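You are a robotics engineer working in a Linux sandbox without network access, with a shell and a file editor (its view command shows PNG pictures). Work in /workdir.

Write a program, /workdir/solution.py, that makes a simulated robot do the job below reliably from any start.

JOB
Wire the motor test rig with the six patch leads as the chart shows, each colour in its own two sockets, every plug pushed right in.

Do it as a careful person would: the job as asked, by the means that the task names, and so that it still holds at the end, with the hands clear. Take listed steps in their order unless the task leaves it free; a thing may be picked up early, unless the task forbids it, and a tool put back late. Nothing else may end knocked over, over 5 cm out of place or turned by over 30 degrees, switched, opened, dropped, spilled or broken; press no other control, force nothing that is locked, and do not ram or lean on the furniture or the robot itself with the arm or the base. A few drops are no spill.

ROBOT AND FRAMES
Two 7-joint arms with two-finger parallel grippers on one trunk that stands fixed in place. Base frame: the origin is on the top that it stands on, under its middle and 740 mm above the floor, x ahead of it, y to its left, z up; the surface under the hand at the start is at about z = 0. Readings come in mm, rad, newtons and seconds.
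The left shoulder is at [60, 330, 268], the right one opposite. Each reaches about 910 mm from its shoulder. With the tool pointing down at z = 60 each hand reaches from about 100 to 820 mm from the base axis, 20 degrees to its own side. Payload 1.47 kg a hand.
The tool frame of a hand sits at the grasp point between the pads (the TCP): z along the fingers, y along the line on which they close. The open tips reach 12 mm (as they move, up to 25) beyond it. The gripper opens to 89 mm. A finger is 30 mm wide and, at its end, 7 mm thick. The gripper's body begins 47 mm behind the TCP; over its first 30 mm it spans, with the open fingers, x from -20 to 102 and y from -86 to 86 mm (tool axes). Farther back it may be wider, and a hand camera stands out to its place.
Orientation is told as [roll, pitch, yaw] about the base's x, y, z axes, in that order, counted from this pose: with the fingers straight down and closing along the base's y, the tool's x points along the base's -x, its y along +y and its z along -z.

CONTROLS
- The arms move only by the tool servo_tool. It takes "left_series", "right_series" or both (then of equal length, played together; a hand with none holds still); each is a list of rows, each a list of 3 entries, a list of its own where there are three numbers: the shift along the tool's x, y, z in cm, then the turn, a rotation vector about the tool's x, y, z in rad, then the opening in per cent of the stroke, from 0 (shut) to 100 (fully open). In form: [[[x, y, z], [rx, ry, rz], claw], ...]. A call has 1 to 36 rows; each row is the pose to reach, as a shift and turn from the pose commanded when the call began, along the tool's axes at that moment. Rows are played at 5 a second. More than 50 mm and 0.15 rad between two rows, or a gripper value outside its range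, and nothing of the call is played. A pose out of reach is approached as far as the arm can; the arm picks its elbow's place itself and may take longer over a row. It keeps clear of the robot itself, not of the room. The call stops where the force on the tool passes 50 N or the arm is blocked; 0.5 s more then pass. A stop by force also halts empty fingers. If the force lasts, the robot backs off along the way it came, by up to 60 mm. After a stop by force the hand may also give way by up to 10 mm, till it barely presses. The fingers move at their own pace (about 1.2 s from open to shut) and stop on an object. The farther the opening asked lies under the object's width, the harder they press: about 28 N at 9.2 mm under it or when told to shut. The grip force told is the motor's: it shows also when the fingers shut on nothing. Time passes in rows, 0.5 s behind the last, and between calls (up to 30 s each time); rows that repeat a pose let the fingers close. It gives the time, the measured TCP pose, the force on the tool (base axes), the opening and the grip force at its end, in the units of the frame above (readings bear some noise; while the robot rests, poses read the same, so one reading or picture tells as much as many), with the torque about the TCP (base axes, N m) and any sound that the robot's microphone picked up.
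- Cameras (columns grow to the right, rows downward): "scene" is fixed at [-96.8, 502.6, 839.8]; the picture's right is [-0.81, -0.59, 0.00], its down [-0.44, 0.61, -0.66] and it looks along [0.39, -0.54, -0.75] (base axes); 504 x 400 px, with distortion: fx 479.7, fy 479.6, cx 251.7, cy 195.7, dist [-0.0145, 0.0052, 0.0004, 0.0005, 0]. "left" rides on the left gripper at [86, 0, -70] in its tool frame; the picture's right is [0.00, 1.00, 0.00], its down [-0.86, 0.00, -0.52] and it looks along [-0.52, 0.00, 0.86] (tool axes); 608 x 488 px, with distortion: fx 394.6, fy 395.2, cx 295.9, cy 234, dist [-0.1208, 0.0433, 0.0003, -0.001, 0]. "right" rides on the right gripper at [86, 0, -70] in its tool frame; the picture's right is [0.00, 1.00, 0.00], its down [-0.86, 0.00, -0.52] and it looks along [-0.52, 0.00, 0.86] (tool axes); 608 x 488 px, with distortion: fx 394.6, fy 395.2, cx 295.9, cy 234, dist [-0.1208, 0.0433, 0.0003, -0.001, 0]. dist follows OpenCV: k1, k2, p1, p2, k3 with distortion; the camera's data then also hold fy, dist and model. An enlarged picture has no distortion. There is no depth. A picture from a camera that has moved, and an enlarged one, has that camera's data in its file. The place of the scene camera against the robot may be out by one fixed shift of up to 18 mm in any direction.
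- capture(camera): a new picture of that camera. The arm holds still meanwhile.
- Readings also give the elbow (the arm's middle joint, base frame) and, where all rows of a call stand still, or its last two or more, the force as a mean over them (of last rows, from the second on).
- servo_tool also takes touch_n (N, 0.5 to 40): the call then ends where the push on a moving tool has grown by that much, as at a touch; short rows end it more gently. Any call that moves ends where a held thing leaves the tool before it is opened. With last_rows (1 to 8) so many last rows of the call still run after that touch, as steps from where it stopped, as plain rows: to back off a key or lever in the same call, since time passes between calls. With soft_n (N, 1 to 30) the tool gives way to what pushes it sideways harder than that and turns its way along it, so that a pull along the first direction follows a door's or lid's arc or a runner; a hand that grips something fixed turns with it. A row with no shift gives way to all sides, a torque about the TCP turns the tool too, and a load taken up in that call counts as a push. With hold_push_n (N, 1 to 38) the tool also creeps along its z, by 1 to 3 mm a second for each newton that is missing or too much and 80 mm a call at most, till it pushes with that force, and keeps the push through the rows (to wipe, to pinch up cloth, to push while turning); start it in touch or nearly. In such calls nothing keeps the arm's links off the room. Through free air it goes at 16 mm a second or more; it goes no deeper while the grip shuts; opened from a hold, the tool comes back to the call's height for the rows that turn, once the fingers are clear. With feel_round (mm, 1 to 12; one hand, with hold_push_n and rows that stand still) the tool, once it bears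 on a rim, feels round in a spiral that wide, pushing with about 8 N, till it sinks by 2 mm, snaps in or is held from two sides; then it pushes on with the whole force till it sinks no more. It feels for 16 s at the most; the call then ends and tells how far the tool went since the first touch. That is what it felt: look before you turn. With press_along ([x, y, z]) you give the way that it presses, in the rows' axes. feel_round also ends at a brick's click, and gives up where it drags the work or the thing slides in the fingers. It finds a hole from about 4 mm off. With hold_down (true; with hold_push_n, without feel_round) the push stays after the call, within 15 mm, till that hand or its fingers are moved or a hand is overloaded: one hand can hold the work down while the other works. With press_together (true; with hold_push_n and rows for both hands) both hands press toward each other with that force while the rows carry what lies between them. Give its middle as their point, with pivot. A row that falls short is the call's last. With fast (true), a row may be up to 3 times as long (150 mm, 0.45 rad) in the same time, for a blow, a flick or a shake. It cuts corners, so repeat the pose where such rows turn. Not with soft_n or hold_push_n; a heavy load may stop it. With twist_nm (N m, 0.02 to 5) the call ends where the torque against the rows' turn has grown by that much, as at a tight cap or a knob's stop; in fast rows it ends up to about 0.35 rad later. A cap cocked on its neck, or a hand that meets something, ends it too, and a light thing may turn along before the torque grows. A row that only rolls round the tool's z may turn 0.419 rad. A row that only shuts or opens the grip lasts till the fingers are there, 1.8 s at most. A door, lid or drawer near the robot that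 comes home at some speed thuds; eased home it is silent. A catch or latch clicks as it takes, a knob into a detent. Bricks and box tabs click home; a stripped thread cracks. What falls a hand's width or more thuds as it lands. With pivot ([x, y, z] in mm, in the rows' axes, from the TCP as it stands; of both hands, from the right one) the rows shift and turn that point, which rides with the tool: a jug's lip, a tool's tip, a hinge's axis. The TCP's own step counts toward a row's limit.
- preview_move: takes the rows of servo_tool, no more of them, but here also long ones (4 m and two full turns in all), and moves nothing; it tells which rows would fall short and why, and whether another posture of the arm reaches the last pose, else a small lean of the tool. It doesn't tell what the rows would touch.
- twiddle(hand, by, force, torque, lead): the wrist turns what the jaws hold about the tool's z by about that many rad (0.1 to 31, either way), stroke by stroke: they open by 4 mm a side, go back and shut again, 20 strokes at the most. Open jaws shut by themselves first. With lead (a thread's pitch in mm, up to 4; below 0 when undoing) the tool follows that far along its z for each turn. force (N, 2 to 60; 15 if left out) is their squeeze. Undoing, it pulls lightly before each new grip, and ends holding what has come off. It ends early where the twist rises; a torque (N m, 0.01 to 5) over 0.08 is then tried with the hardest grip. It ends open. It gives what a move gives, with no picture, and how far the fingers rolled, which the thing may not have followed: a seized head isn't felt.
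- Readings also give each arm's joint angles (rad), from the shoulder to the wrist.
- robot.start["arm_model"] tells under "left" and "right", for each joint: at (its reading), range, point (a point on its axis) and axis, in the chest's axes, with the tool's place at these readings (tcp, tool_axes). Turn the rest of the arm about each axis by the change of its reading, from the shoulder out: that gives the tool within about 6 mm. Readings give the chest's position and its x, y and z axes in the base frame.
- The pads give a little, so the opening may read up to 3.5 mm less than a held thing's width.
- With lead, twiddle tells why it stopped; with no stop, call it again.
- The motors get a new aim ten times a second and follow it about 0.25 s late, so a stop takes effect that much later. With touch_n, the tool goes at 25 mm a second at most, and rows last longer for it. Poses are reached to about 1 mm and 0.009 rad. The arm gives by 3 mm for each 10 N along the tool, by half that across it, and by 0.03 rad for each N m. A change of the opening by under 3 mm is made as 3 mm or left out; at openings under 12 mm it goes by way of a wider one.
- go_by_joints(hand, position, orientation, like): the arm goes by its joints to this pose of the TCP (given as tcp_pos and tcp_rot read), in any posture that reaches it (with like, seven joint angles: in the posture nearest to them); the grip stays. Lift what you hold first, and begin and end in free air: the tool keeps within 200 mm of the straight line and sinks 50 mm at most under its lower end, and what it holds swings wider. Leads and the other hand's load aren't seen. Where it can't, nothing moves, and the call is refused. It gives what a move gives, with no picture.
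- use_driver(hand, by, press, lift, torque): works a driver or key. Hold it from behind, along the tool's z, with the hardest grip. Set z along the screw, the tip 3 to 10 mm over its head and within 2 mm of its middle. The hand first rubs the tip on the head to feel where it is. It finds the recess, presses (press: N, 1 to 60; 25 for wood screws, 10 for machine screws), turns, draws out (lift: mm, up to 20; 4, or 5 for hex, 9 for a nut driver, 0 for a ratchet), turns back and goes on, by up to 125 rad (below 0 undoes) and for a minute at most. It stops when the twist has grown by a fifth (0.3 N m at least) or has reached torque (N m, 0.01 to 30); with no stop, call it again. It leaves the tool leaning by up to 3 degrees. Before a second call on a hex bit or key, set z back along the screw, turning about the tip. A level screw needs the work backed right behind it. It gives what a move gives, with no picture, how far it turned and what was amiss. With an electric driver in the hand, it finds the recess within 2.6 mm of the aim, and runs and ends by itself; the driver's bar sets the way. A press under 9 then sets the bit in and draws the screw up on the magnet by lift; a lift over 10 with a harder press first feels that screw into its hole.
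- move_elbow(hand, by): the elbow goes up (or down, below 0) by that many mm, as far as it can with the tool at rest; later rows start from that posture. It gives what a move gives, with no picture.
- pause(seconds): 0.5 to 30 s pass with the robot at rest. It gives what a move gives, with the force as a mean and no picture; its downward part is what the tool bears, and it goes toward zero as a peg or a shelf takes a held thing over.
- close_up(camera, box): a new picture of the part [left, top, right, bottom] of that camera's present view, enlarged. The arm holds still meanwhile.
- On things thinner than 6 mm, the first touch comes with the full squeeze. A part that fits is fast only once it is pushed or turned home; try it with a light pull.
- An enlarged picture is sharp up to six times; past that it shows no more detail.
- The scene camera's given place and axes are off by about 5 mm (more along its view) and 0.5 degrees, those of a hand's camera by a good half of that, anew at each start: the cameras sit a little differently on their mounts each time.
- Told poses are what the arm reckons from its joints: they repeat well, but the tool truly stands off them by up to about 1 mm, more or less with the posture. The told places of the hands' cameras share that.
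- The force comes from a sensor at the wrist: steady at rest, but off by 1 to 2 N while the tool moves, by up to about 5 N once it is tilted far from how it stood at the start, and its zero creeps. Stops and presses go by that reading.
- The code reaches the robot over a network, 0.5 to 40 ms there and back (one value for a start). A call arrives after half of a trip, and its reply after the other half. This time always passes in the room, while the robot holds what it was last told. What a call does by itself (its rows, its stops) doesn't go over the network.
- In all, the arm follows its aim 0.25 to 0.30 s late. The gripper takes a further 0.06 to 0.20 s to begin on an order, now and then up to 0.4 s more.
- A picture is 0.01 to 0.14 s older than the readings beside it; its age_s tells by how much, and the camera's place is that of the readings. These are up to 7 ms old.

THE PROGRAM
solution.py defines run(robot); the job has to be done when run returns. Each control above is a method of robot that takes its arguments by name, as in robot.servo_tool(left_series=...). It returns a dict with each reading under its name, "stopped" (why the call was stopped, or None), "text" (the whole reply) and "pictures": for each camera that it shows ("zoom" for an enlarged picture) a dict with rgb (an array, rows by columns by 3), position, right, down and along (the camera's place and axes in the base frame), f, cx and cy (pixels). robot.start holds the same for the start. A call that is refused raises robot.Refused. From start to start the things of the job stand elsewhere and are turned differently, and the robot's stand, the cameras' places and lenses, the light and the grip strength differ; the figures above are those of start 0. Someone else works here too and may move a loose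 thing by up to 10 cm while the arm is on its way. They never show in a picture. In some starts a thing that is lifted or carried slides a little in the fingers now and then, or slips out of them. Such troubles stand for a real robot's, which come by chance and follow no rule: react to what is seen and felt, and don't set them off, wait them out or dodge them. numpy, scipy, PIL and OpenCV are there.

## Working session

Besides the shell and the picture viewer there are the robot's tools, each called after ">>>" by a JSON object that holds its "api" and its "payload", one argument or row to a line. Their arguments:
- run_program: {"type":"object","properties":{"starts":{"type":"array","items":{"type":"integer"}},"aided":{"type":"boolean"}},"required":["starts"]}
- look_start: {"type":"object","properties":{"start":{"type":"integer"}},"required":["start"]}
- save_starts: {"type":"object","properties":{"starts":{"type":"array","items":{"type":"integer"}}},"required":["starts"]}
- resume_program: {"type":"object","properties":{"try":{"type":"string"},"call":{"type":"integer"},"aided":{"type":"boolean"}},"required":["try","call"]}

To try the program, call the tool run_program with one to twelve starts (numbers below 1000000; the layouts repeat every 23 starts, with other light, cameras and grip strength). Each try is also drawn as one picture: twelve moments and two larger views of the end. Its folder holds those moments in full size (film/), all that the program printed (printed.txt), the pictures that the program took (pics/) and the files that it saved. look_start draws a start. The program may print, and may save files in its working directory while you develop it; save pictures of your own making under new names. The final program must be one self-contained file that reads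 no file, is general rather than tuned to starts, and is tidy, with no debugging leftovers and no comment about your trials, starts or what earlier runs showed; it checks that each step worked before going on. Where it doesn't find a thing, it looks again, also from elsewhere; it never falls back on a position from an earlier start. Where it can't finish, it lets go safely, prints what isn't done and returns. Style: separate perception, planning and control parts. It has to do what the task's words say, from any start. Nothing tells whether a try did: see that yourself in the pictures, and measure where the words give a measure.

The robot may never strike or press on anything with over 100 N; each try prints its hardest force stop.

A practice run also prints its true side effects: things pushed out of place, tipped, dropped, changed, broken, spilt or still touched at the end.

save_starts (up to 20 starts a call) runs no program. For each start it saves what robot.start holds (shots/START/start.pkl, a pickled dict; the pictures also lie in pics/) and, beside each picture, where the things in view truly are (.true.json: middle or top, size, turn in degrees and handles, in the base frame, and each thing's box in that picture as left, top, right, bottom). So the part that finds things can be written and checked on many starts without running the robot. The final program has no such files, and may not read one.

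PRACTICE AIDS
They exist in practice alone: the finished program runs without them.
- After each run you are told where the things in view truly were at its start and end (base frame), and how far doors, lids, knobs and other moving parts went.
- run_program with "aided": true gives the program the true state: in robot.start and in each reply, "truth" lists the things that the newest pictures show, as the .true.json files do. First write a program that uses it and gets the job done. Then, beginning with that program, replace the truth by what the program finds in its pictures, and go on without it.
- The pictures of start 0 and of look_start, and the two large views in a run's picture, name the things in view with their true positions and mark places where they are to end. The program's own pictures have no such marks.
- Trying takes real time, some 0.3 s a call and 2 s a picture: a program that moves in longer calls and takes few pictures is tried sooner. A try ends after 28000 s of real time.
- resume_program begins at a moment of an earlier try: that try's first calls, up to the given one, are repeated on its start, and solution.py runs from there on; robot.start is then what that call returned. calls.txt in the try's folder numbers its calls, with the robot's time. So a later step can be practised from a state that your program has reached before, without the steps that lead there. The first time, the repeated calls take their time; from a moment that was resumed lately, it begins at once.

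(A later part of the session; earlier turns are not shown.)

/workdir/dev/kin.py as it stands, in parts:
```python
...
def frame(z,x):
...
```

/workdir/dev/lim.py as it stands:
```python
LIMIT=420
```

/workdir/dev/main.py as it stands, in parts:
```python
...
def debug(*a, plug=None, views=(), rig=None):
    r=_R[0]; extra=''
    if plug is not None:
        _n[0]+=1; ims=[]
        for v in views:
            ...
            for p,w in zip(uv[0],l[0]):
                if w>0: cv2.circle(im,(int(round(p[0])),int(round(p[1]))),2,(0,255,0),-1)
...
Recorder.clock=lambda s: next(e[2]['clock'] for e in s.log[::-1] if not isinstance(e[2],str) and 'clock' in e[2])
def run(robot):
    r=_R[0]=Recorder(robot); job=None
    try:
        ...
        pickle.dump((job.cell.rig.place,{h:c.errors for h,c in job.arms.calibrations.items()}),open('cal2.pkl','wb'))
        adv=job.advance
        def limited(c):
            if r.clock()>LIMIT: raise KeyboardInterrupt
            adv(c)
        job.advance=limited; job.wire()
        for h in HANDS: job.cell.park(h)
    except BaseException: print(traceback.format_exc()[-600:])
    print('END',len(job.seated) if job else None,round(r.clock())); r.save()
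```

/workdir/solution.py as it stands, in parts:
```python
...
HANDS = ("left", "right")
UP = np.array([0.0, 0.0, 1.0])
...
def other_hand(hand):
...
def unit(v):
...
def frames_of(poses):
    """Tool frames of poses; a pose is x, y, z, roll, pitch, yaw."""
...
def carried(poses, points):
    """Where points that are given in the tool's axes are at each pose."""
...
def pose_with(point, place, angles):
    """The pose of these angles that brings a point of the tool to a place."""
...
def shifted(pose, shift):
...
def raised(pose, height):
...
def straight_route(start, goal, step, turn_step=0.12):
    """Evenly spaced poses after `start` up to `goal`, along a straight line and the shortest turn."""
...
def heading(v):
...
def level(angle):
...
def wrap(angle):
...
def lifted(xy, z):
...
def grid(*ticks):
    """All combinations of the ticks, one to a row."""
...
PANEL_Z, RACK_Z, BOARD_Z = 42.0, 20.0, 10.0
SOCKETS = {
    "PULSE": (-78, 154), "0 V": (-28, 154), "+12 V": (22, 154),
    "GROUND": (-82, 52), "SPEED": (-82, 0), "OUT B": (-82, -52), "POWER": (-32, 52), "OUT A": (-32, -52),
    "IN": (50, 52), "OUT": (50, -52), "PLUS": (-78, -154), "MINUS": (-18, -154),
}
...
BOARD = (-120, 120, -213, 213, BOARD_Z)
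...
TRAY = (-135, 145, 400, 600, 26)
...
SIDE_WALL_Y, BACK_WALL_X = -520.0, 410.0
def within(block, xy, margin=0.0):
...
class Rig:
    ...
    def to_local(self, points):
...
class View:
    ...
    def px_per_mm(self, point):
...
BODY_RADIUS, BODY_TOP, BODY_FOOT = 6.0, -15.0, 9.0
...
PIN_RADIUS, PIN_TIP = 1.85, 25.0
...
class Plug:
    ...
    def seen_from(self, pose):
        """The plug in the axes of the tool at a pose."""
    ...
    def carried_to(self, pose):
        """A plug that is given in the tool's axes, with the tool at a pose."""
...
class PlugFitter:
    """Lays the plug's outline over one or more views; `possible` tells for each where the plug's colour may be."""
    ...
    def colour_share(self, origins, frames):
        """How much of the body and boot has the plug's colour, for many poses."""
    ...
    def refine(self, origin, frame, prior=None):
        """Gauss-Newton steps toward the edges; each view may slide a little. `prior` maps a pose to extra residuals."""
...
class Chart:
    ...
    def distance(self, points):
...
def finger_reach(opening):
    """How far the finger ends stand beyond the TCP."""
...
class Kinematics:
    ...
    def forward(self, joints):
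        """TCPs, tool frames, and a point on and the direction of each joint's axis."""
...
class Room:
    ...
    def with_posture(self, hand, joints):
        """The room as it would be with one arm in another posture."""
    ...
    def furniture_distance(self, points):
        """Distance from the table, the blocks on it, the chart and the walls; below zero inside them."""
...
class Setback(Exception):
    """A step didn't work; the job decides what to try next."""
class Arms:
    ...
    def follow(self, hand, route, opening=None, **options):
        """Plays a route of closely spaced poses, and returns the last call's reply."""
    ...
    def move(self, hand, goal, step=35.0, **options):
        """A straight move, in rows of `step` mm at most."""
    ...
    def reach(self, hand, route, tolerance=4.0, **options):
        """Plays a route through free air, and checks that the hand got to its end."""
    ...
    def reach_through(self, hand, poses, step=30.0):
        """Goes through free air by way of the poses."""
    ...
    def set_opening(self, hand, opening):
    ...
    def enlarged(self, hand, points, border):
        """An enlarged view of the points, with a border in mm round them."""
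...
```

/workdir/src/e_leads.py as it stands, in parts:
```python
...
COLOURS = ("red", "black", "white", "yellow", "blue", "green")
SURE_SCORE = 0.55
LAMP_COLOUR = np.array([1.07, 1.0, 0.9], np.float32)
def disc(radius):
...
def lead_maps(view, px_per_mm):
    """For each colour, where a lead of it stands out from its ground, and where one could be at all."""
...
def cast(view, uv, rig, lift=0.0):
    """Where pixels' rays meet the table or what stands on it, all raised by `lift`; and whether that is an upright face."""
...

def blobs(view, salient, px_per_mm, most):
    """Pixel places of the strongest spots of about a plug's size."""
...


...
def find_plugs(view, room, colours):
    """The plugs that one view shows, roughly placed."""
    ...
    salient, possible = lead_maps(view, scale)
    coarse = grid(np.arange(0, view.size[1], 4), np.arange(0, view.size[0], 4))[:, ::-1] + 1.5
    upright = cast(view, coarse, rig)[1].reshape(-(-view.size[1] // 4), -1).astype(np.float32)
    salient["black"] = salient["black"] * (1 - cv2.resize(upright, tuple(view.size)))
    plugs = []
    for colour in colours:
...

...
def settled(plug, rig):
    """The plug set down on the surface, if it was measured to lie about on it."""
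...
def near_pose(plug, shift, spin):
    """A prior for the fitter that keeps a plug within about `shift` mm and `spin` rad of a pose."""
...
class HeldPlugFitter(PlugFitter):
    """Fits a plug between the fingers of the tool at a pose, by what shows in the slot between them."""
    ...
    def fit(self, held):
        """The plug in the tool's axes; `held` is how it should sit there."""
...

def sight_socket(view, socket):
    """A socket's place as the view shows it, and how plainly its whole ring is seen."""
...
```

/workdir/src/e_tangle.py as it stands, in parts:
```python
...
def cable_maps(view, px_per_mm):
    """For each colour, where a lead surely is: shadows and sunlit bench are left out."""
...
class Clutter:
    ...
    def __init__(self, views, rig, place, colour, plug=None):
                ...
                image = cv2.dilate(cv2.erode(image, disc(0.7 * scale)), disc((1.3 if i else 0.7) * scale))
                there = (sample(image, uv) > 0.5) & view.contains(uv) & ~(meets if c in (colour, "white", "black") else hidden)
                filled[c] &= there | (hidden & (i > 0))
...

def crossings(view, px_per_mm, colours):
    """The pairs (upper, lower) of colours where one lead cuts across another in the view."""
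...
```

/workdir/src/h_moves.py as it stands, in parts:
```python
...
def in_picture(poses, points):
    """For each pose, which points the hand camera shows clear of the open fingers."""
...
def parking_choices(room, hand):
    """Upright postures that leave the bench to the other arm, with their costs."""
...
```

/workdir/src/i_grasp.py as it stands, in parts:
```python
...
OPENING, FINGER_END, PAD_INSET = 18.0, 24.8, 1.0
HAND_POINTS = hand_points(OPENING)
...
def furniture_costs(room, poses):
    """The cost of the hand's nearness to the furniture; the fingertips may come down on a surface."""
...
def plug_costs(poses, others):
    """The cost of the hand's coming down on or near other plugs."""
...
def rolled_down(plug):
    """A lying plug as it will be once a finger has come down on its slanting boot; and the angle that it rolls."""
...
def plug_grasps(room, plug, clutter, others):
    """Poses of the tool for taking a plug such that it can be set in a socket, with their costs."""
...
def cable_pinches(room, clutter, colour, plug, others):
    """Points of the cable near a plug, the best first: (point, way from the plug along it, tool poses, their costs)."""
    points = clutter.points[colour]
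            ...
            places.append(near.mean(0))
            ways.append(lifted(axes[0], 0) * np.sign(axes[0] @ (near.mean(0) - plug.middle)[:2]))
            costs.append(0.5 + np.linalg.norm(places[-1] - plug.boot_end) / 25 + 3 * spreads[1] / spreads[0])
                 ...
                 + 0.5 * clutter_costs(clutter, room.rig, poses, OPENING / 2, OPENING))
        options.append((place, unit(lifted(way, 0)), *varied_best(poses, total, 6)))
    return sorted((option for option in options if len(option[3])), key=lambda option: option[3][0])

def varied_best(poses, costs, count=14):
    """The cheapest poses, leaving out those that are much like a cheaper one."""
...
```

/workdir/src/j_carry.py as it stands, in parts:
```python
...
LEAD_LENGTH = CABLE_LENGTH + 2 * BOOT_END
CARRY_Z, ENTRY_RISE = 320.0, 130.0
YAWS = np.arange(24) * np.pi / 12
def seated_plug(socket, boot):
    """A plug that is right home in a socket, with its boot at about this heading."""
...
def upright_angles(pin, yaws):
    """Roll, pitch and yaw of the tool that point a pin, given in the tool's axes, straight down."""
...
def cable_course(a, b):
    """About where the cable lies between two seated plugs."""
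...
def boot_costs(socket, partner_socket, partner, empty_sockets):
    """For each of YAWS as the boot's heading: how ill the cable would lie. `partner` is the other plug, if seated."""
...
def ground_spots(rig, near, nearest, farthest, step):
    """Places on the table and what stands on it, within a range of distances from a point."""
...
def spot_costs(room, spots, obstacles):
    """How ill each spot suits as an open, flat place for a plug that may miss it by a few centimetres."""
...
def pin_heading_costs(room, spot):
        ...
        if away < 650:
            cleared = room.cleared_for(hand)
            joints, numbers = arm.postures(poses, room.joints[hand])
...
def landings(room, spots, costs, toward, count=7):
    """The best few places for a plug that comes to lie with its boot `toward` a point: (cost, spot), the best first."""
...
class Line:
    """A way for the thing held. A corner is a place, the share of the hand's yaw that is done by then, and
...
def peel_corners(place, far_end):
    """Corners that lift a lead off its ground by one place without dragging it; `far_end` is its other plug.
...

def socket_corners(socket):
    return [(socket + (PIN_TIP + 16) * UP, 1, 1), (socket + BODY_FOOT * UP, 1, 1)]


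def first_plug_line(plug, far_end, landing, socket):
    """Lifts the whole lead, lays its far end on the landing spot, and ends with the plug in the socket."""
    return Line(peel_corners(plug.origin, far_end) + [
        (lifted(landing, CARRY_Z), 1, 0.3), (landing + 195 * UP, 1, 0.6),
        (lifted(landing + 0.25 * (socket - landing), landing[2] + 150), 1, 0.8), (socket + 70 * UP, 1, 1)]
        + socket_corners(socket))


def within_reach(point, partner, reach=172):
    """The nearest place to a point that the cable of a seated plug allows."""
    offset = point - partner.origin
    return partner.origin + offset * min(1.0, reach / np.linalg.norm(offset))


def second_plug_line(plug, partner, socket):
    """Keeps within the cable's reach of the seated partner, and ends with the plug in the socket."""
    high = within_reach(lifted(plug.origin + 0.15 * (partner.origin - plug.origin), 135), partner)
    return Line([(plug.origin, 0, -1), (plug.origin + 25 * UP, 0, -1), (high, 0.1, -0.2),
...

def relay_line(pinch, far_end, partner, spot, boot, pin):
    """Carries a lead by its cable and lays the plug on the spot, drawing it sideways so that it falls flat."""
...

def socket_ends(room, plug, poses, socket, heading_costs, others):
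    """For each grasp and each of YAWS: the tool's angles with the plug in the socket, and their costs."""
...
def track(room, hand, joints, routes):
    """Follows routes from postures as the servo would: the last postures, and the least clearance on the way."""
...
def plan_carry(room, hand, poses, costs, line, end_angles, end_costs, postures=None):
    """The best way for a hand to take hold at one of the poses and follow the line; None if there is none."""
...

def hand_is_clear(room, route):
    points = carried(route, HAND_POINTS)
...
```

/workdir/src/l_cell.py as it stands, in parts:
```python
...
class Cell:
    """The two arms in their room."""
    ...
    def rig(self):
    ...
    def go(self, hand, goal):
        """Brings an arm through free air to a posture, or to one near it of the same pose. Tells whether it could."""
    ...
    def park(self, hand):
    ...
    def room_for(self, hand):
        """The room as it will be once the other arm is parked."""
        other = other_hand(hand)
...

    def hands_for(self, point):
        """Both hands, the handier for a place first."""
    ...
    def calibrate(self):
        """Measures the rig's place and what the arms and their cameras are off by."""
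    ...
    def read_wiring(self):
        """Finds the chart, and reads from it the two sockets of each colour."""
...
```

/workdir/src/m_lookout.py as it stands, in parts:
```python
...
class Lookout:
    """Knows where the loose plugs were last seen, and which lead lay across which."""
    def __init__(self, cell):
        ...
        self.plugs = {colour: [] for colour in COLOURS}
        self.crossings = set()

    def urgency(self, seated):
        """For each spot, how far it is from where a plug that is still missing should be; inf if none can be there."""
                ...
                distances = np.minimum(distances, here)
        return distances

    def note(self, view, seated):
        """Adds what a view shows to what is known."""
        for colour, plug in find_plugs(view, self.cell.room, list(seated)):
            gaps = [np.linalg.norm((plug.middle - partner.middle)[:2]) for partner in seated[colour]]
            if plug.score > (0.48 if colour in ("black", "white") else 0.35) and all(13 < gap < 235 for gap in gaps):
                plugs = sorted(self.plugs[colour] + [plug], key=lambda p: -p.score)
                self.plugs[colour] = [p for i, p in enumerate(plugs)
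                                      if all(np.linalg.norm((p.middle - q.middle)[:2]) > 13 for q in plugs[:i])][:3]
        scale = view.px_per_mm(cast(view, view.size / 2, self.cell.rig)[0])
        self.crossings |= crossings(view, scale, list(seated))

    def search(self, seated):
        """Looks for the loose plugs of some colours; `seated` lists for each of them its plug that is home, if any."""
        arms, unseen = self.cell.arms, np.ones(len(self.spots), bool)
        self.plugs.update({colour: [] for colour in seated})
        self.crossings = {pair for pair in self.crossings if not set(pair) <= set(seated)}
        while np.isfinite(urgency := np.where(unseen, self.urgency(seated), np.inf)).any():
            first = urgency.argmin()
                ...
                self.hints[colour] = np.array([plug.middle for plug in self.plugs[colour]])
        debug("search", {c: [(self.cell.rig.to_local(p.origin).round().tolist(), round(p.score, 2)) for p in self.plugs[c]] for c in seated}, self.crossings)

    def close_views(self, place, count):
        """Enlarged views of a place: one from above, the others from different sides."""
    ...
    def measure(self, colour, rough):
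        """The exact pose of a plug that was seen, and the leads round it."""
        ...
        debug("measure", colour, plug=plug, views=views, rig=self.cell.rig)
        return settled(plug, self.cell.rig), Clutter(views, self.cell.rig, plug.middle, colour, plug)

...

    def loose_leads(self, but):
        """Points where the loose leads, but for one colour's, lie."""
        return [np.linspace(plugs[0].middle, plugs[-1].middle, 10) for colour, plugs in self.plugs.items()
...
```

View /workdir/shots/12/pics/000_scene.png

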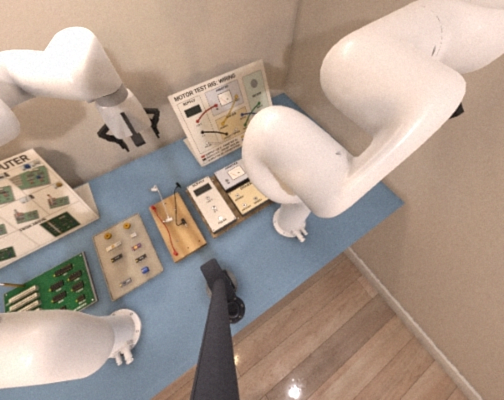

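```bash
cd /workdir; python3 - <<'E'
# ---------------- planning
p='src/h_moves.py'; s=open(p).read()
s+='''

def cleared_for(room, hand):
    """The room as it will be once the other arm is parked."""
    other = other_hand(hand)
    joints, costs = parking_choices(room.with_posture(hand, parking_choices(room, hand)[0][-1]), other)
    return room.with_posture(other, joints[costs.argmin()])
'''
open(p,'w').write(s)
p='src/l_cell.py'; s=open(p).read()
a=s.index('        """The room as it will be once'); b=s.index("    def hands_for")
s=s[:a]+'''        return self.room if other_hand(hand) in self.parked else cleared_for(self.room, hand)

'''+s[b:]
open(p,'w').write(s)
p='src/j_carry.py'; s=open(p).read()
s=s.replace("room.cleared_for(hand)","cleared_for(room, hand)")
s=s.replace("CARRY_Z, ENTRY_RISE = 320.0, 130.0","CARRY_Z, ENTRY_RISE = 300.0, 130.0")
a=s.index("def socket_corners"); b=s.index("def within_reach")
s=s[:a]+'''def socket_corners(socket):
    return [(socket + (PIN_TIP + 28) * UP, 1, 1), (socket + BODY_FOOT * UP, 1, 1)]


def landing_corners(landing, goal):
    """Corners that set the hanging end of a lead down on a spot, and tip it over toward where the hand goes next."""
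    return [(lifted(landing, CARRY_Z), 1, 0), (landing + 205 * UP, 1, 0),
            (lifted(landing + 0.4 * (goal - landing), landing[2] + 130), 1, 0)]


def first_plug_line(plug, far_end, landing, socket):
    """Lifts the whole lead, lays its far end on the landing spot, and ends with the plug in the socket."""
    return Line(peel_corners(plug.origin, far_end) + landing_corners(landing, socket) + socket_corners(socket))


def relay_line(pinch, far_end, landing, goal):
    """Lifts the whole lead by its cable, lays its far end on the landing spot and the near end on the goal."""
    return Line(peel_corners(pinch, far_end) + landing_corners(landing, goal) + [(goal + 50 * UP, 1, 0), (goal + 12 * UP, 1, 0)])


'''+s[b:]
a=s.index("def relay_line(pinch, far_end, partner"); b=s.index("def socket_ends")
s=s[:a]+s[b:]
s=s.replace('''def hand_is_clear(room, route):''','''def plan_touch(room, hand, place):
    """The best way for a hand to come straight down on a place with its fingertips; None if there is none."""
    poses = pose_with(finger_reach(0) * UP, place, YAWS[::2, None] * UP)
    line = Line([(place + height * UP, 0, 0) for height in (0, 15, 30)])
    turns = 0.15 * np.abs(wrap(poses[:, 5] - heading(-room.kinematics[hand].forward(room.joints[hand][None])[1][0, :, 0])))
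    return plan_carry(room, hand, poses, furniture_costs(room, poses) + turns, line, poses[:, None, 3:], np.zeros((len(poses), 1)))


def hand_is_clear(room, route):''')
open(p,'w').write(s)

# ---------------- perception
p='src/e_leads.py'; s=open(p).read()
s=s[:s.index("def sight_socket(")].rstrip()+"\n"
s=s.replace('''    coarse = grid(np.arange(0, view.size[1], 4), np.arange(0, view.size[0], 4))[:, ::-1] + 1.5
    upright = cast(view, coarse, rig)[1].reshape(-(-view.size[1] // 4), -1).astype(np.float32)
    salient["black"] = salient["black"] * (1 - cv2.resize(upright, tuple(view.size)))
''','''    salient["black"] = salient["black"] * (1 - ground_map(view, rig)[..., 3])
''')
s=s.replace('''def blobs(view,''','''def ground_map(view, rig):
    """For each pixel, the point of the table or the rig that it shows, and whether that is on an upright face."""
    coarse = grid(np.arange(0, view.size[1], 4), np.arange(0, view.size[0], 4))[:, ::-1] + 1.5
    ground = np.column_stack(cast(view, coarse, rig)).astype(np.float32)
    return cv2.resize(ground.reshape(-(-view.size[1] // 4), -1, 4), tuple(view.size))


def blobs(view,''')
open(p,'w').write(s)
p='src/e_tangle.py'; s=open(p).read()
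s=s[:s.index("def crossings(")]+'''def loose_leads(view, room, colours):
    """The points where a view shows leads, by colour, and the pairs (upper, lower) where one cuts across another."""
    shrink = 2.0 / view.px_per_mm(cast(view, view.size / 2, room.rig)[0])

    def small(image):
        return cv2.resize(image, None, fx=shrink, fy=shrink, interpolation=cv2.INTER_AREA)

    ground, maps = small(ground_map(view, room.rig)), cable_maps(view, 2.0 / shrink)
    local = room.rig.to_local(ground[..., :3])
    bench = ~within(TRAY, local) & (local[..., 1] > SIDE_WALL_Y) & (room.chart.distance(ground[..., :3]) > 5)
    plain = bench & (ground[..., 3] < 0.1) & ~within(BOARD, local, 4)
    masks = {c: ndimage.binary_opening((small(maps[c]) > 0.5) & (plain if c in GREYS else bench), disc(1)) for c in colours}
    pairs = set()
    for lower, mask in masks.items():
        bridged = np.zeros(mask.shape, bool)
        for way in level(np.arange(12) * np.pi / 12)[:, :2]:
            for gap in (6, 10, 16):
                steps = [np.round(sign * (gap + more) * way).astype(int) for sign in (1, -1) for more in (0, 4, 8)]
                bridged |= np.all([np.roll(mask, step, (0, 1)) for step in steps], 0)
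        pairs |= {(upper, lower) for upper in masks if upper != lower and (bridged & masks[upper]).sum() > 12}
    return {c: ground[::5, ::5, :3][mask[::5, ::5]] for c, mask in masks.items()}, pairs
'''
s=s.replace('(colour, "white", "black")','(colour, *GREYS)')
open(p,'w').write(s)
p='src/e_leads.py'; s=open(p).read()
s=s.replace('SURE_SCORE = 0.55','GREYS = ("black", "white")\nSURE_SCORE = 0.55')
open(p,'w').write(s)

# ---------------- lookout
p='src/m_lookout.py'; s=open(p).read()
s=s.replace('''        self.crossings = set()

''','''        self.cables = {colour: np.zeros((0, 3)) for colour in COLOURS}
        self.crossings, self.phantoms = set(), []

''')
s=s.replace('''    def urgency(self, seated):''','''    def urgency(self, seated, reach):''')
s=s.replace('''        return distances

''','''        return np.where(distances < reach, distances, np.inf)

    def candidates(self, view, colours):
        """The plugs that a view seems to show, but for those that a closer look has not borne out."""
        return [(colour, plug) for colour, plug in find_plugs(view, self.cell.room, colours)
                if plug.score > (0.48 if colour in GREYS else 0.35)
                and not any(c == colour and np.linalg.norm((place - plug.middle)[:2]) < 10 for c, place in self.phantoms)]

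''')
s=s.replace('''        for colour, plug in find_plugs(view, self.cell.room, list(seated)):
            gaps = [np.linalg.norm((plug.middle - partner.middle)[:2]) for partner in seated[colour]]
            if plug.score > (0.48 if colour in ("black", "white") else 0.35) and all(13 < gap < 235 for gap in gaps):
''','''        for colour, plug in self.candidates(view, list(seated)):
            if all(13 < np.linalg.norm((plug.middle - partner.middle)[:2]) < 235 for partner in seated[colour]):
''')
s=s.replace('''        scale = view.px_per_mm(cast(view, view.size / 2, self.cell.rig)[0])
        self.crossings |= crossings(view, scale, list(seated))
''','''        cables, crossings = loose_leads(view, self.cell.room, list(seated))
        self.cables.update({colour: np.vstack([self.cables[colour], points]) for colour, points in cables.items()})
        self.crossings |= crossings
''')
s=s.replace('''    def search(self, seated):
        """Looks for the loose plugs of some colours; `seated` lists for each of them its plug that is home, if any."""''','''    def search(self, seated, reach):
        """Looks for the loose plugs of some colours within `reach` of where they should be.

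        `seated` lists for each of these colours its plug that is home, if any."""''')
s=s.replace('''        self.plugs.update({colour: [] for colour in seated})
        self.crossings = {pair for pair in self.crossings if not set(pair) <= set(seated)}
''','''        for colour in seated:
            self.forget(colour)
''')
s=s.replace("self.urgency(seated), np.inf","self.urgency(seated, reach), np.inf")
s=s.replace('''    def close_views(''','''    def forget(self, colour):
        self.plugs[colour], self.cables[colour] = [], np.zeros((0, 3))
        self.crossings = {pair for pair in self.crossings if colour not in pair}

    def glance(self, hand, colour, place):
        """The plug that a hand's camera shows near a place from where it is; None if it shows none."""
        seen = self.candidates(self.cell.arms.enlarged(hand, place, 100.0), [colour])
        return max((plug for _, plug in seen), default=None, key=lambda p: p.score - np.linalg.norm(p.middle - place) / 600)

    def close_views(''')
s=s.replace('''        return settled(plug''','''        if plug.score < 0.3:
            self.phantoms.append((colour, rough.middle))
        return settled(plug''')
s=s[:s.index("\n    def loose_leads(self, but)")]
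s=s.replace('''debug("search", {c: [(self.cell.rig.to_local(p.origin).round().tolist(), round(p.score, 2)) for p in self.plugs[c]] for c in seated}, self.crossings)''',
 '''debug("search", " | ".join(c + "".join(" (%d,%d,%d)%.2f" % (*self.cell.rig.to_local(p.origin), p.score) for p in self.plugs[c]) for c in seated), [a + ">" + b for a, b in self.crossings if a in seated])''')
open(p,'w').write(s)
E
cat > src/n_handwork.py <<'E'

# ======================================================================
# Control: taking, setting in and pressing home
# ======================================================================

SEATED_TOP = BODY_FOOT - BODY_TOP
STEEPEST_PITCH = np.radians(63.0)
PRESS_FORCE = 28.0


class Handwork:
    def __init__(self, cell):
        self.cell, self.arms = cell, cell.arms

    def lower(self, hand, goal, touch, step=1.5):
        """Goes slowly toward a pose until it is there or touches; returns how far above it the hand stopped."""
        self.arms.move(hand, goal, step, touch_n=touch)
        return self.arms.poses[hand][2] - goal[2]

    def come_above(self, carry, opening, height):
        hand = carry.hand
        self.cell.park(other_hand(hand))
        if not self.cell.go(hand, carry.entry):
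            raise Setback(f"the {hand} arm has no way to the plug")
        self.arms.reach(hand, straight_route(self.arms.poses[hand], raised(carry.route[0], height), 20.0), opening=opening)

    def drift(self, hand, colour, plug):
        """Looks from above the grasp whether the plug is still there, and returns how far off it seems."""
        if not in_picture(self.arms.poses[hand][None], plug.middle[None]).all():
            return np.zeros(3)
        view = self.arms.enlarged(hand, plug.middle, 30.0)
        fitter = PlugFitter([view], [lead_maps(view, view.px_per_mm(plug.middle))[1][colour]], plug.middle)
        seen = fitter.refine(plug.origin, plug.frame, near_pose(plug, 1.5, 0.01))
        debug("drift", seen.middle - plug.middle, plug=seen, views=[view], rig=self.cell.rig)
        if fitter.colour_share(seen.origin[None], seen.frame[None])[0] < 0.3:
            raise Setback(f"the {colour} plug is no longer where it was")
        return (seen.middle - plug.middle) * (seen.score > 0.5)

    def take(self, hand, pose, widths):
        """Comes down to a pose, shuts the fingers, and checks that what they hold is of the right width."""
        if self.lower(hand, raised(pose, 5.0), 8.0, 5.0) > 3 or self.lower(hand, raised(pose, -0.6), 3.5, 1.0) > 4.0:
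            raise Setback(f"something stops the fingers {self.arms.poses[hand][2] - pose[2]:.0f} mm too high")
        self.arms.set_opening(hand, 0.0)
        debug("shut", self.arms.openings[hand], "high", round(self.arms.poses[hand][2] - pose[2], 1))
        if not widths[0] < self.arms.openings[hand] < widths[1]:
            raise Setback(f"the fingers shut to {self.arms.openings[hand]:.1f} mm")

    def carry(self, hand, poses, width):
        self.arms.reach_through(hand, poses, 25.0)
        if self.arms.openings[hand] < width:
            raise Setback("the lead slipped out of the fingers")

    def inspect(self, hand, colour, held):
        """How the plug now sits in the fingers, which it should do as `held`."""
        pose = self.arms.poses[hand]
        view = self.arms.enlarged(hand, held.carried_to(pose).middle, 20.0)
        seen = HeldPlugFitter(view, colour, pose).fit(held)
        debug("inspect", seen.tip - held.tip, plug=seen.carried_to(pose), views=[view], rig=self.cell.rig)
        return seen if seen.score > 0.4 else held

    def set_in(self, hand, held, socket):
        """Lowers the pin into the socket as far as the fingers allow, lets go, and returns the plug as it stands."""
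        angles = upright_angles(held.pin, self.arms.poses[hand][5])
        if angles[1] > STEEPEST_PITCH + 0.2:
            raise Setback("the plug has turned too far in the fingers")
        angles[1] = min(angles[1], STEEPEST_PITCH)
        mouth = pose_with(held.tip, socket, angles)
        goal = raised(mouth, -min(14.5, carried(mouth, HAND_POINTS)[:, 2].min() - PANEL_Z - 0.3))

        def depth():
            return mouth[2] - self.arms.poses[hand][2]

        self.arms.reach_through(hand, [raised(mouth, 12.0), raised(mouth, 3.0)])
        self.lower(hand, goal, 9.0)
        debug("depth", round(depth(), 1), "of", round(mouth[2] - goal[2], 1))
        if depth() < 6.0:
            self.arms.follow(hand, [self.arms.poses[hand]] * 3, hold_push_n=10.0, feel_round=4.0,
                             press_along=(-UP @ frames_of(mouth)).tolist())
            debug("feel", round(depth(), 1), (self.arms.poses[hand] - mouth)[:2])
        if depth() < 6.0 or self.arms.openings[hand] < 9:
            raise Setback("the pin didn't go into the socket")
        standing = held.carried_to(self.arms.poses[hand])
        self.arms.set_opening(hand, OPENING + 2)
        self.arms.reach_through(hand, [raised(self.arms.poses[hand], height) for height in (10.0, 35.0, ENTRY_RISE)])
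        return standing

    def press(self, touch):
        """Pushes on the top of the plug in a socket with the shut fingers, and tells whether it is home."""
        hand, top = touch.hand, touch.route[0]
        self.come_above(touch, 0.0, 14.0)
        reply = self.arms.follow(hand, [raised(top, 14.0)] * 3, hold_push_n=PRESS_FORCE)
        proud = self.arms.poses[hand][2] - top[2]
        debug("press", round(proud, 1), "snap" in reply["text"], reply["stopped"], self.arms.forces[hand], reply.get(hand + "_mean force"))
        self.arms.reach_through(hand, [raised(top, 15.0), raised(top, ENTRY_RISE)])
        return -2.5 < proud < 1.2

    def withdraw(self, hand):
        """Sets down whatever the hand holds, and lifts it clear with the fingers wide enough to keep hold of nothing."""
        def height():
            return self.cell.room.furniture_distance(carried(self.arms.poses[hand], HAND_POINTS)).min()

        if self.arms.claws[hand] == 0 and self.arms.openings[hand] > 1.0:
            self.arms.move(hand, raised(self.arms.poses[hand], -max(height() - 8, 0)), 5.0, touch_n=5.0)
        if height() < ENTRY_RISE - 20:
            self.arms.set_opening(hand, OPENING + 2)
            tips = carried(self.arms.poses[hand], HAND_POINTS[HAND_POINTS[:, 2] > 15])
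            above = raised(self.arms.poses[hand], max((self.cell.rig.height(tips, 25.0) + 3 - tips[:, 2]).max(), 3))
            self.arms.move(hand, above, 10.0)
            self.arms.set_opening(hand, 44.0)
            self.arms.move(hand, raised(above, ENTRY_RISE - height()), 20.0)
        self.arms.set_opening(hand, OPENING)
E
cat > src/o_job.py <<'E'

# ======================================================================
# The job
# ======================================================================

GOOD_COST, WORST_COST = 5.0, 8.0
PREFERRED_ORDER = ("red", "blue", "green", "yellow", "white", "black")


class Job:
    def __init__(self, robot):
        self.cell = Cell(robot)
        self.arms, self.work = self.cell.arms, Handwork(self.cell)
        self.wiring, self.lookout = {}, None
        self.seated, self.standing = {}, {}
        self.tries = dict.fromkeys(COLOURS, 0)
        self.failed_grasps, self.failed_landings, self.failed_presses = [], [], []

    def prepare(self):
        self.cell.calibrate()
        self.wiring = self.cell.read_wiring()
        self.lookout = Lookout(self.cell)

    def socket(self, name):
        return self.cell.rig.sockets[name]

    def seated_of(self, colour):
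        return [self.seated[name] for name in self.wiring[colour] if name in self.seated]

    # ---- choosing what to do

    def obstacles(self, colour):
        """Points where a plug of this colour should not be laid down."""
        courses = [cable_course(*self.seated_of(c)) for c in COLOURS if len(self.seated_of(c)) == 2]
        sockets = [self.socket(name)[None] for name in [*self.seated, *self.wiring[colour]]]
        return np.vstack(courses + sockets + [self.lookout.cables[c] for c in COLOURS if c != colour])

    def landing_costs(self, colour, spots):
        costs = spot_costs(self.cell.room, spots, self.obstacles(colour))
        for spot in (spot for c, spot in self.failed_landings if c == colour):
            costs += 1.2 * np.exp(-(np.linalg.norm(spots - spot, axis=1) / 45) ** 2)
        return costs

    def best_carry(self, place, plan):
        """The cheapest of the carries that `plan` makes for each hand; the second hand is asked only if need be."""
        best = None
        for penalty, hand in zip((0.0, 0.5), self.cell.hands_for(place)):
            if best is None or best.cost > GOOD_COST:
                for carry in filter(None, plan(hand, self.cell.room_for(hand))):
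                    carry.cost += penalty
                    best = carry if best is None or carry.cost < best.cost else best
        return best

    def with_failures(self, poses, costs):
        """The costs of grasps, raised for those like one that has failed."""
        for failed in self.failed_grasps:
            costs = costs + 3.0 * ((np.linalg.norm(poses[:, :3] - failed[:3], axis=1) < 8)
                                   & (np.linalg.norm(frames_of(poses) - frames_of(failed), axis=(1, 2)) < 0.4))
        return costs

    def errands(self, colour, plug, far_end):
        """The ways of a plug into the free sockets of its colour: (socket's name, landing, line, boot costs)."""
        room = self.cell.room
        empty = [self.socket(name) for name in SOCKETS if name not in self.seated and name not in self.wiring[colour]]
        for name, other in itertools.permutations(self.wiring[colour]):
            socket, partner = self.socket(name), self.seated.get(other)
            if name in self.seated:
                continue
            headings = boot_costs(socket, self.socket(other), partner, empty) - 0.5
            if partner:
                yield name, None, second_plug_line(plug, partner, socket), headings
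                continue
            spots = ground_spots(room.rig, socket, 115, 170, 10)
            for cost, landing in landings(room, spots, self.landing_costs(colour, spots), socket)[:2]:
                aside = np.maximum(np.abs(wrap(YAWS - heading(landing - socket))) - 1.0, 0)
                yield name, landing, first_plug_line(plug, far_end, landing, socket), headings + 0.6 * cost + aside ** 2

    def plan_insertion(self, colour, plug, clutter, far_end):
        """The best carry of a plug into a free socket of its colour, or None."""
        room, others = self.cell.room, list(self.seated.values())
        rolled, roll = rolled_down(plug)
        poses, costs = plug_grasps(room, rolled, clutter, others + self.lookout.others(plug))
        debug("grasps", costs[:3], round(np.degrees(roll)))
        if len(poses) == 0:
            return None
        costs = self.with_failures(poses, costs) + 1.5 * roll ** 2
        errands = [(name, landing, line, socket_ends(room, rolled, poses, self.socket(name), headings, others))
                   for name, landing, line, headings in self.errands(colour, rolled, far_end)]

        def plan(hand, room):
            postures = room.kinematics[hand].postures(poses, room.joints[hand])
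            for name, landing, line, ends in errands:
                carry = plan_carry(room, hand, poses, costs, line, *ends, postures)
                if carry:
                    carry.plug, carry.held = plug, rolled.seen_from(carry.route[0])
                    carry.socket, carry.landing = name, landing
                yield carry

        return self.best_carry(plug.origin, plan)

    def plan_relay(self, colour, plug, clutter, far_end):
        """The best carry of a loose lead by its cable to where its plugs will be easier to take, or None."""
        room = self.cell.room
        pinches = cable_pinches(room, clutter, colour, plug, list(self.seated.values()) + self.lookout.others(plug))
        pinches = sorted(((place, poses, self.with_failures(poses, costs)) for place, poses, costs in pinches),
                         key=lambda pinch: pinch[2].min())
        spots = ground_spots(room.rig, plug.origin, 0, 420, 15)
        costs = self.landing_costs(colour, spots) + np.linalg.norm(spots - plug.origin, axis=1) / 600
        lays = []
        for spot in (spot for _, spot in landings(room, spots, costs, room.rig.origin)[:4]):
            goal = np.where(np.abs(np.linalg.norm(spots - spot, axis=1) - 135) < 20, costs, np.inf).argmin()
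            cost, _ = landings(room, spot[None], self.landing_costs(colour, spot[None]), spots[goal], 1)[0]
            lays.append((cost + 0.5 * costs[goal], spot, spots[goal]))
        for (place, poses, costs), (_, landing, goal) in itertools.product(pinches[:4], sorted(lays, key=lambda lay: lay[0])[:2]):
            line = relay_line(place, far_end, landing, goal)
            ends = pose_with(FINGER_END * UP, line.points[-1], YAWS[:, None] * UP)
            end_costs = furniture_costs(room, ends) + plug_costs(ends, list(self.seated.values()))
            end_angles, end_costs = np.tile(ends[:, 3:], (len(poses), 1, 1)), np.tile(end_costs, (len(poses), 1))
            carry = self.best_carry(place, lambda hand, room: [plan_carry(room, hand, poses, costs, line, end_angles, end_costs)])
            if carry:
                carry.landing = landing
                return carry
        return None

    def next_colour(self):
        """A lead that is half done, else one that lies uppermost; None when all are done."""
        lookout = self.lookout
        begun = [c for c in COLOURS if len(self.seated_of(c)) == 1]
        fresh = [c for c in COLOURS if not self.seated_of(c)]
        urgent = [c for c in begun if self.tries[c] < 8 or not fresh]
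        if urgent:
            colour = min(urgent, key=self.tries.get)
            lookout.search({colour: self.seated_of(colour)}, 150.0)
            return colour
        if not fresh:
            return None

        def rank(colour):
            return (4 * sum(lower == colour and upper in fresh for upper, lower in lookout.crossings)
                    + 3 * (2 - sum(plug.score > SURE_SCORE for plug in lookout.plugs[colour]))
                    + 1.5 * self.tries[colour] + 0.5 * PREFERRED_ORDER.index(colour))

        likeliest = lookout.hints[min(fresh, key=rank)]
        group = [c for c in fresh if cKDTree(likeliest).query(lookout.hints[c])[0].min() < 230]
        lookout.search({c: [] for c in group}, 125.0)
        if not any(plug.score > SURE_SCORE for c in group for plug in lookout.plugs[c]):
            lookout.search({c: [] for c in group}, np.inf)
        return min(group, key=rank)

    # ---- doing it

    def lay_far_end(self, colour, carry, width):
        """Carries the lead until its far end lies on the landing spot, setting that down anew if it lies amiss."""
        hand, route, work = carry.hand, carry.route, self.work
        above, laid = carry.line.corners[-4], carry.line.corners[-3]
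        self.lookout.forget(colour)
        self.lookout.hints[colour] = carry.landing[None]
        self.failed_landings.append((colour, carry.landing))
        work.carry(hand, route[1:laid + 1], width)
        shift = np.zeros(3)
        for again in (True, True, False):
            plug = self.lookout.glance(hand, colour, carry.landing)
            debug("landed", plug and (plug.middle - carry.landing).round(), plug=plug, views=[self.arms.last_view], rig=self.cell.rig)
            if plug is None:
                return
            self.lookout.hints[colour] = plug.middle[None]
            costs = self.landing_costs(colour, np.array([lifted(plug.middle, self.cell.rig.height(plug.middle)), carry.landing]))
            if not again or costs[0] < costs[1] + 1.2 and np.linalg.norm(plug.middle - carry.landing) < 45:
                return
            back = shifted(route[above:laid + 1], shift)[::-1]
            shift = np.clip(shift + lifted(carry.landing - plug.middle, 0), -80, 80)
            down = shifted(route[above:laid + 1], shift)
            detour = np.vstack([back, raised(np.array([back[-1], down[0]]), 35.0), down])
            if not is_clear(self.cell.room, hand, detour):
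                return
            work.carry(hand, detour, width)

    def insert(self, colour, carry):
        hand, work = carry.hand, self.work
        debug("insert", colour, carry.socket, hand, round(carry.cost, 1), carry.route[0], carry.route[-1][3:], None if carry.landing is None else self.cell.rig.to_local(carry.landing).round())
        self.failed_grasps.append(carry.route[0])
        work.come_above(carry, OPENING, 40.0)
        work.take(hand, shifted(carry.route[0], work.drift(hand, colour, carry.plug)), (10.0, 13.6))
        self.standing.pop(colour, None)
        done = 0
        if carry.landing is not None:
            self.lay_far_end(colour, carry, 9.0)
            done = carry.line.corners[-3]
        work.carry(hand, carry.route[done + 1:carry.line.corners[-2] + 1], 9.0)
        held, socket = work.inspect(hand, colour, carry.held), self.socket(carry.socket)
        self.standing[colour] = seated_plug(socket, heading(held.carried_to(self.arms.poses[hand]).boot))
        work.set_in(hand, held, socket)
        self.press_home(colour, carry.socket, self.standing[colour])

    def press_home(self, colour, name, plug):
        top = self.socket(name) + SEATED_TOP * UP
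        touch = self.best_carry(top, lambda hand, room: [plan_touch(room, hand, top)])
        if touch is None or not self.work.press(touch):
            self.failed_presses.append(name)
            raise Setback(f"the {colour} plug is not home in {name}")
        self.note_seated(colour, name, plug)

    def note_seated(self, colour, name, plug):
        self.seated[name] = seated_plug(self.socket(name), heading(plug.boot))
        self.standing.pop(colour, None)
        self.lookout.forget(colour)
        debug("SEATED", colour, name, len(self.seated))

    def relay(self, colour, carry):
        hand, work = carry.hand, self.work
        debug("relay", colour, hand, round(carry.cost, 1), carry.route[0], self.cell.rig.to_local(carry.landing).round())
        self.failed_grasps.append(carry.route[0])
        work.come_above(carry, OPENING, 40.0)
        work.take(hand, carry.route[0], (0.9, 7.5))
        self.lay_far_end(colour, carry, 0.9)
        work.carry(hand, carry.route[carry.line.corners[-3] + 1:carry.line.corners[-2] + 1], 0.9)
        work.withdraw(hand)

    def settle_doubt(self, colour):
        """Looks at a socket where a plug may have been left standing, and presses that home or else takes it anew."""
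        plug, clutter = self.lookout.measure(colour, self.standing[colour])
        name = min(self.wiring[colour], key=lambda name: np.linalg.norm(self.socket(name) - plug.tip))
        off = plug.origin - self.socket(name) - BODY_FOOT * UP
        if plug.score < 0.4 or plug.tilt > 0.3 or np.linalg.norm(off[:2]) > 5:
            del self.standing[colour]
        elif name in self.failed_presses and off[2] < 0.8:
            self.note_seated(colour, name, plug)
        elif self.failed_presses.count(name) < 2:
            self.press_home(colour, name, plug)
        else:
            self.failed_presses = [n for n in self.failed_presses if n != name]
            self.take_anew(colour, plug, clutter, None)

    def take_anew(self, colour, plug, clutter, far_end):
        """Pulls a plug out of its socket and sets it in again, with its lead laid out afresh."""
        carry = self.plan_insertion(colour, plug, clutter, far_end)
        if carry is None:
            raise Setback(f"no way to take the {colour} plug out again")
        self.insert(colour, carry)

    def advance(self, colour):
        """Seats one plug of a colour, or else lays the lead out better."""
        self.tries[colour] += 1
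        seen, measured, best = self.lookout.plugs[colour], [], None
        for rough in sorted(seen, key=lambda p: plug_grasps(self.cell.room, rolled_down(p)[0], None, [])[1].min(initial=5.0)):
            far_end = next((p for p in seen if p is not rough), None)
            plug, clutter = self.lookout.measure(colour, rough)
            measured.append((plug, clutter, far_end))
            carry = self.plan_insertion(colour, *measured[-1]) if plug.score > SURE_SCORE - 0.05 else None
            if carry and (best is None or carry.cost < best.cost):
                best = carry
            if best and best.cost < GOOD_COST:
                break
        measured = [m for m in measured if m[0].score > 0.3]
        if best and best.cost < WORST_COST + 0.5 * self.tries[colour]:
            self.insert(colour, best)
        elif self.seated_of(colour):
            name = next(name for name in self.wiring[colour] if name in self.seated)
            plug, clutter = self.lookout.measure(colour, self.seated[name])
            self.standing[colour] = self.seated.pop(name)
            self.take_anew(colour, plug, clutter, measured[0][0] if measured else None)
        elif relays := list(filter(None, (self.plan_relay(colour, *m) for m in measured))):
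            self.relay(colour, min(relays, key=lambda carry: carry.cost))
        elif best:
            self.insert(colour, best)
        else:
            raise Setback(f"no way to take the {colour} lead")

    def step(self):
        """Does the next thing; tells whether there was any left to do."""
        if self.standing:
            self.settle_doubt(next(iter(self.standing)))
            return True
        colour = self.next_colour()
        if colour is None or self.tries[colour] >= 16:
            return False
        self.advance(colour)
        return True

    def wire(self):
        for _ in range(80):
            try:
                if not self.step():
                    return
            except Setback as setback:
                print("Setback:", setback)
                for hand in set(HANDS) - self.cell.parked:
                    self.work.withdraw(hand)
E
python3 - <<'E'
import os; os.chdir('/workdir')
p='src/j_carry.py'; s=open(p).read()
s+='''

def is_clear(room, hand, poses):
    """Whether an arm can go from where it is through some poses."""
    route = np.vstack([poses[:1]] + [straight_route(a, b, 45.0) for a, b in itertools.pairwise(poses)])
    return track(room, hand, room.joints[hand][None], route[None])[1][0] > 3 and hand_is_clear(room, route)
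'''
open(p,'w').write(s)
p='src/i_grasp.py'; s=open(p).read()
s=s.replace("the best first: (point, way from the plug along it, tool poses, their costs)","the best first: (point, tool poses, their costs)")
s=s.replace("options.append((place, unit(lifted(way, 0)), *varied_best(poses, total, 6)))","options.append((place, *varied_best(poses, total, 6)))")
s=s.replace("if len(option[3])), key=lambda option: option[3][0])","if len(option[2])), key=lambda option: option[2][0])")
s=s.replace("ways.append(lifted(axes[0], 0) * np.sign(axes[0] @ (near.mean(0) - plug.middle)[:2]))","ways.append(axes[0])")
open(p,'w').write(s)
p='dev/main.py'; s=open(p).read()
s=s.replace("""        adv=job.advance
        def limited(c):
            if r.clock()>LIMIT: raise KeyboardInterrupt
            adv(c)
        job.advance=limited; job.wire()""","""        adv=job.step
        def limited():
            return adv() if r.clock()<LIMIT else False
        job.step=limited; job.wire()""")
s=s.replace("def run(robot):","""_enl=Arms.enlarged
def _e(s,*a): s.last_view=_enl(s,*a); return s.last_view
Arms.enlarged=_e
def run(robot):""")
s=s.replace("    if plug is not None:\n","    if plug is None and len(views):\n        _n[0]+=1; cv2.imwrite(f'd{_n[0]:03d}_{a[0]}.jpg',cv2.resize(views[0].rgb[...,::-1],(400,320),interpolation=cv2.INTER_AREA)); extra=f'd{_n[0]:03d}'\n    if plug is not None:\n")
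s=s.replace("print('END',","print('.'*1500); print('END',")
open(p,'w').write(s)
E
echo "LIMIT=600" > dev/lim.py; dev/mk.sh dev/main.py dev/lim.py; python3 -m pyflakes solution.py 2>/dev/null | head; python3 -c "import ast;ast.parse(open('/workdir/solution.py').read())"
```

```text
built
```

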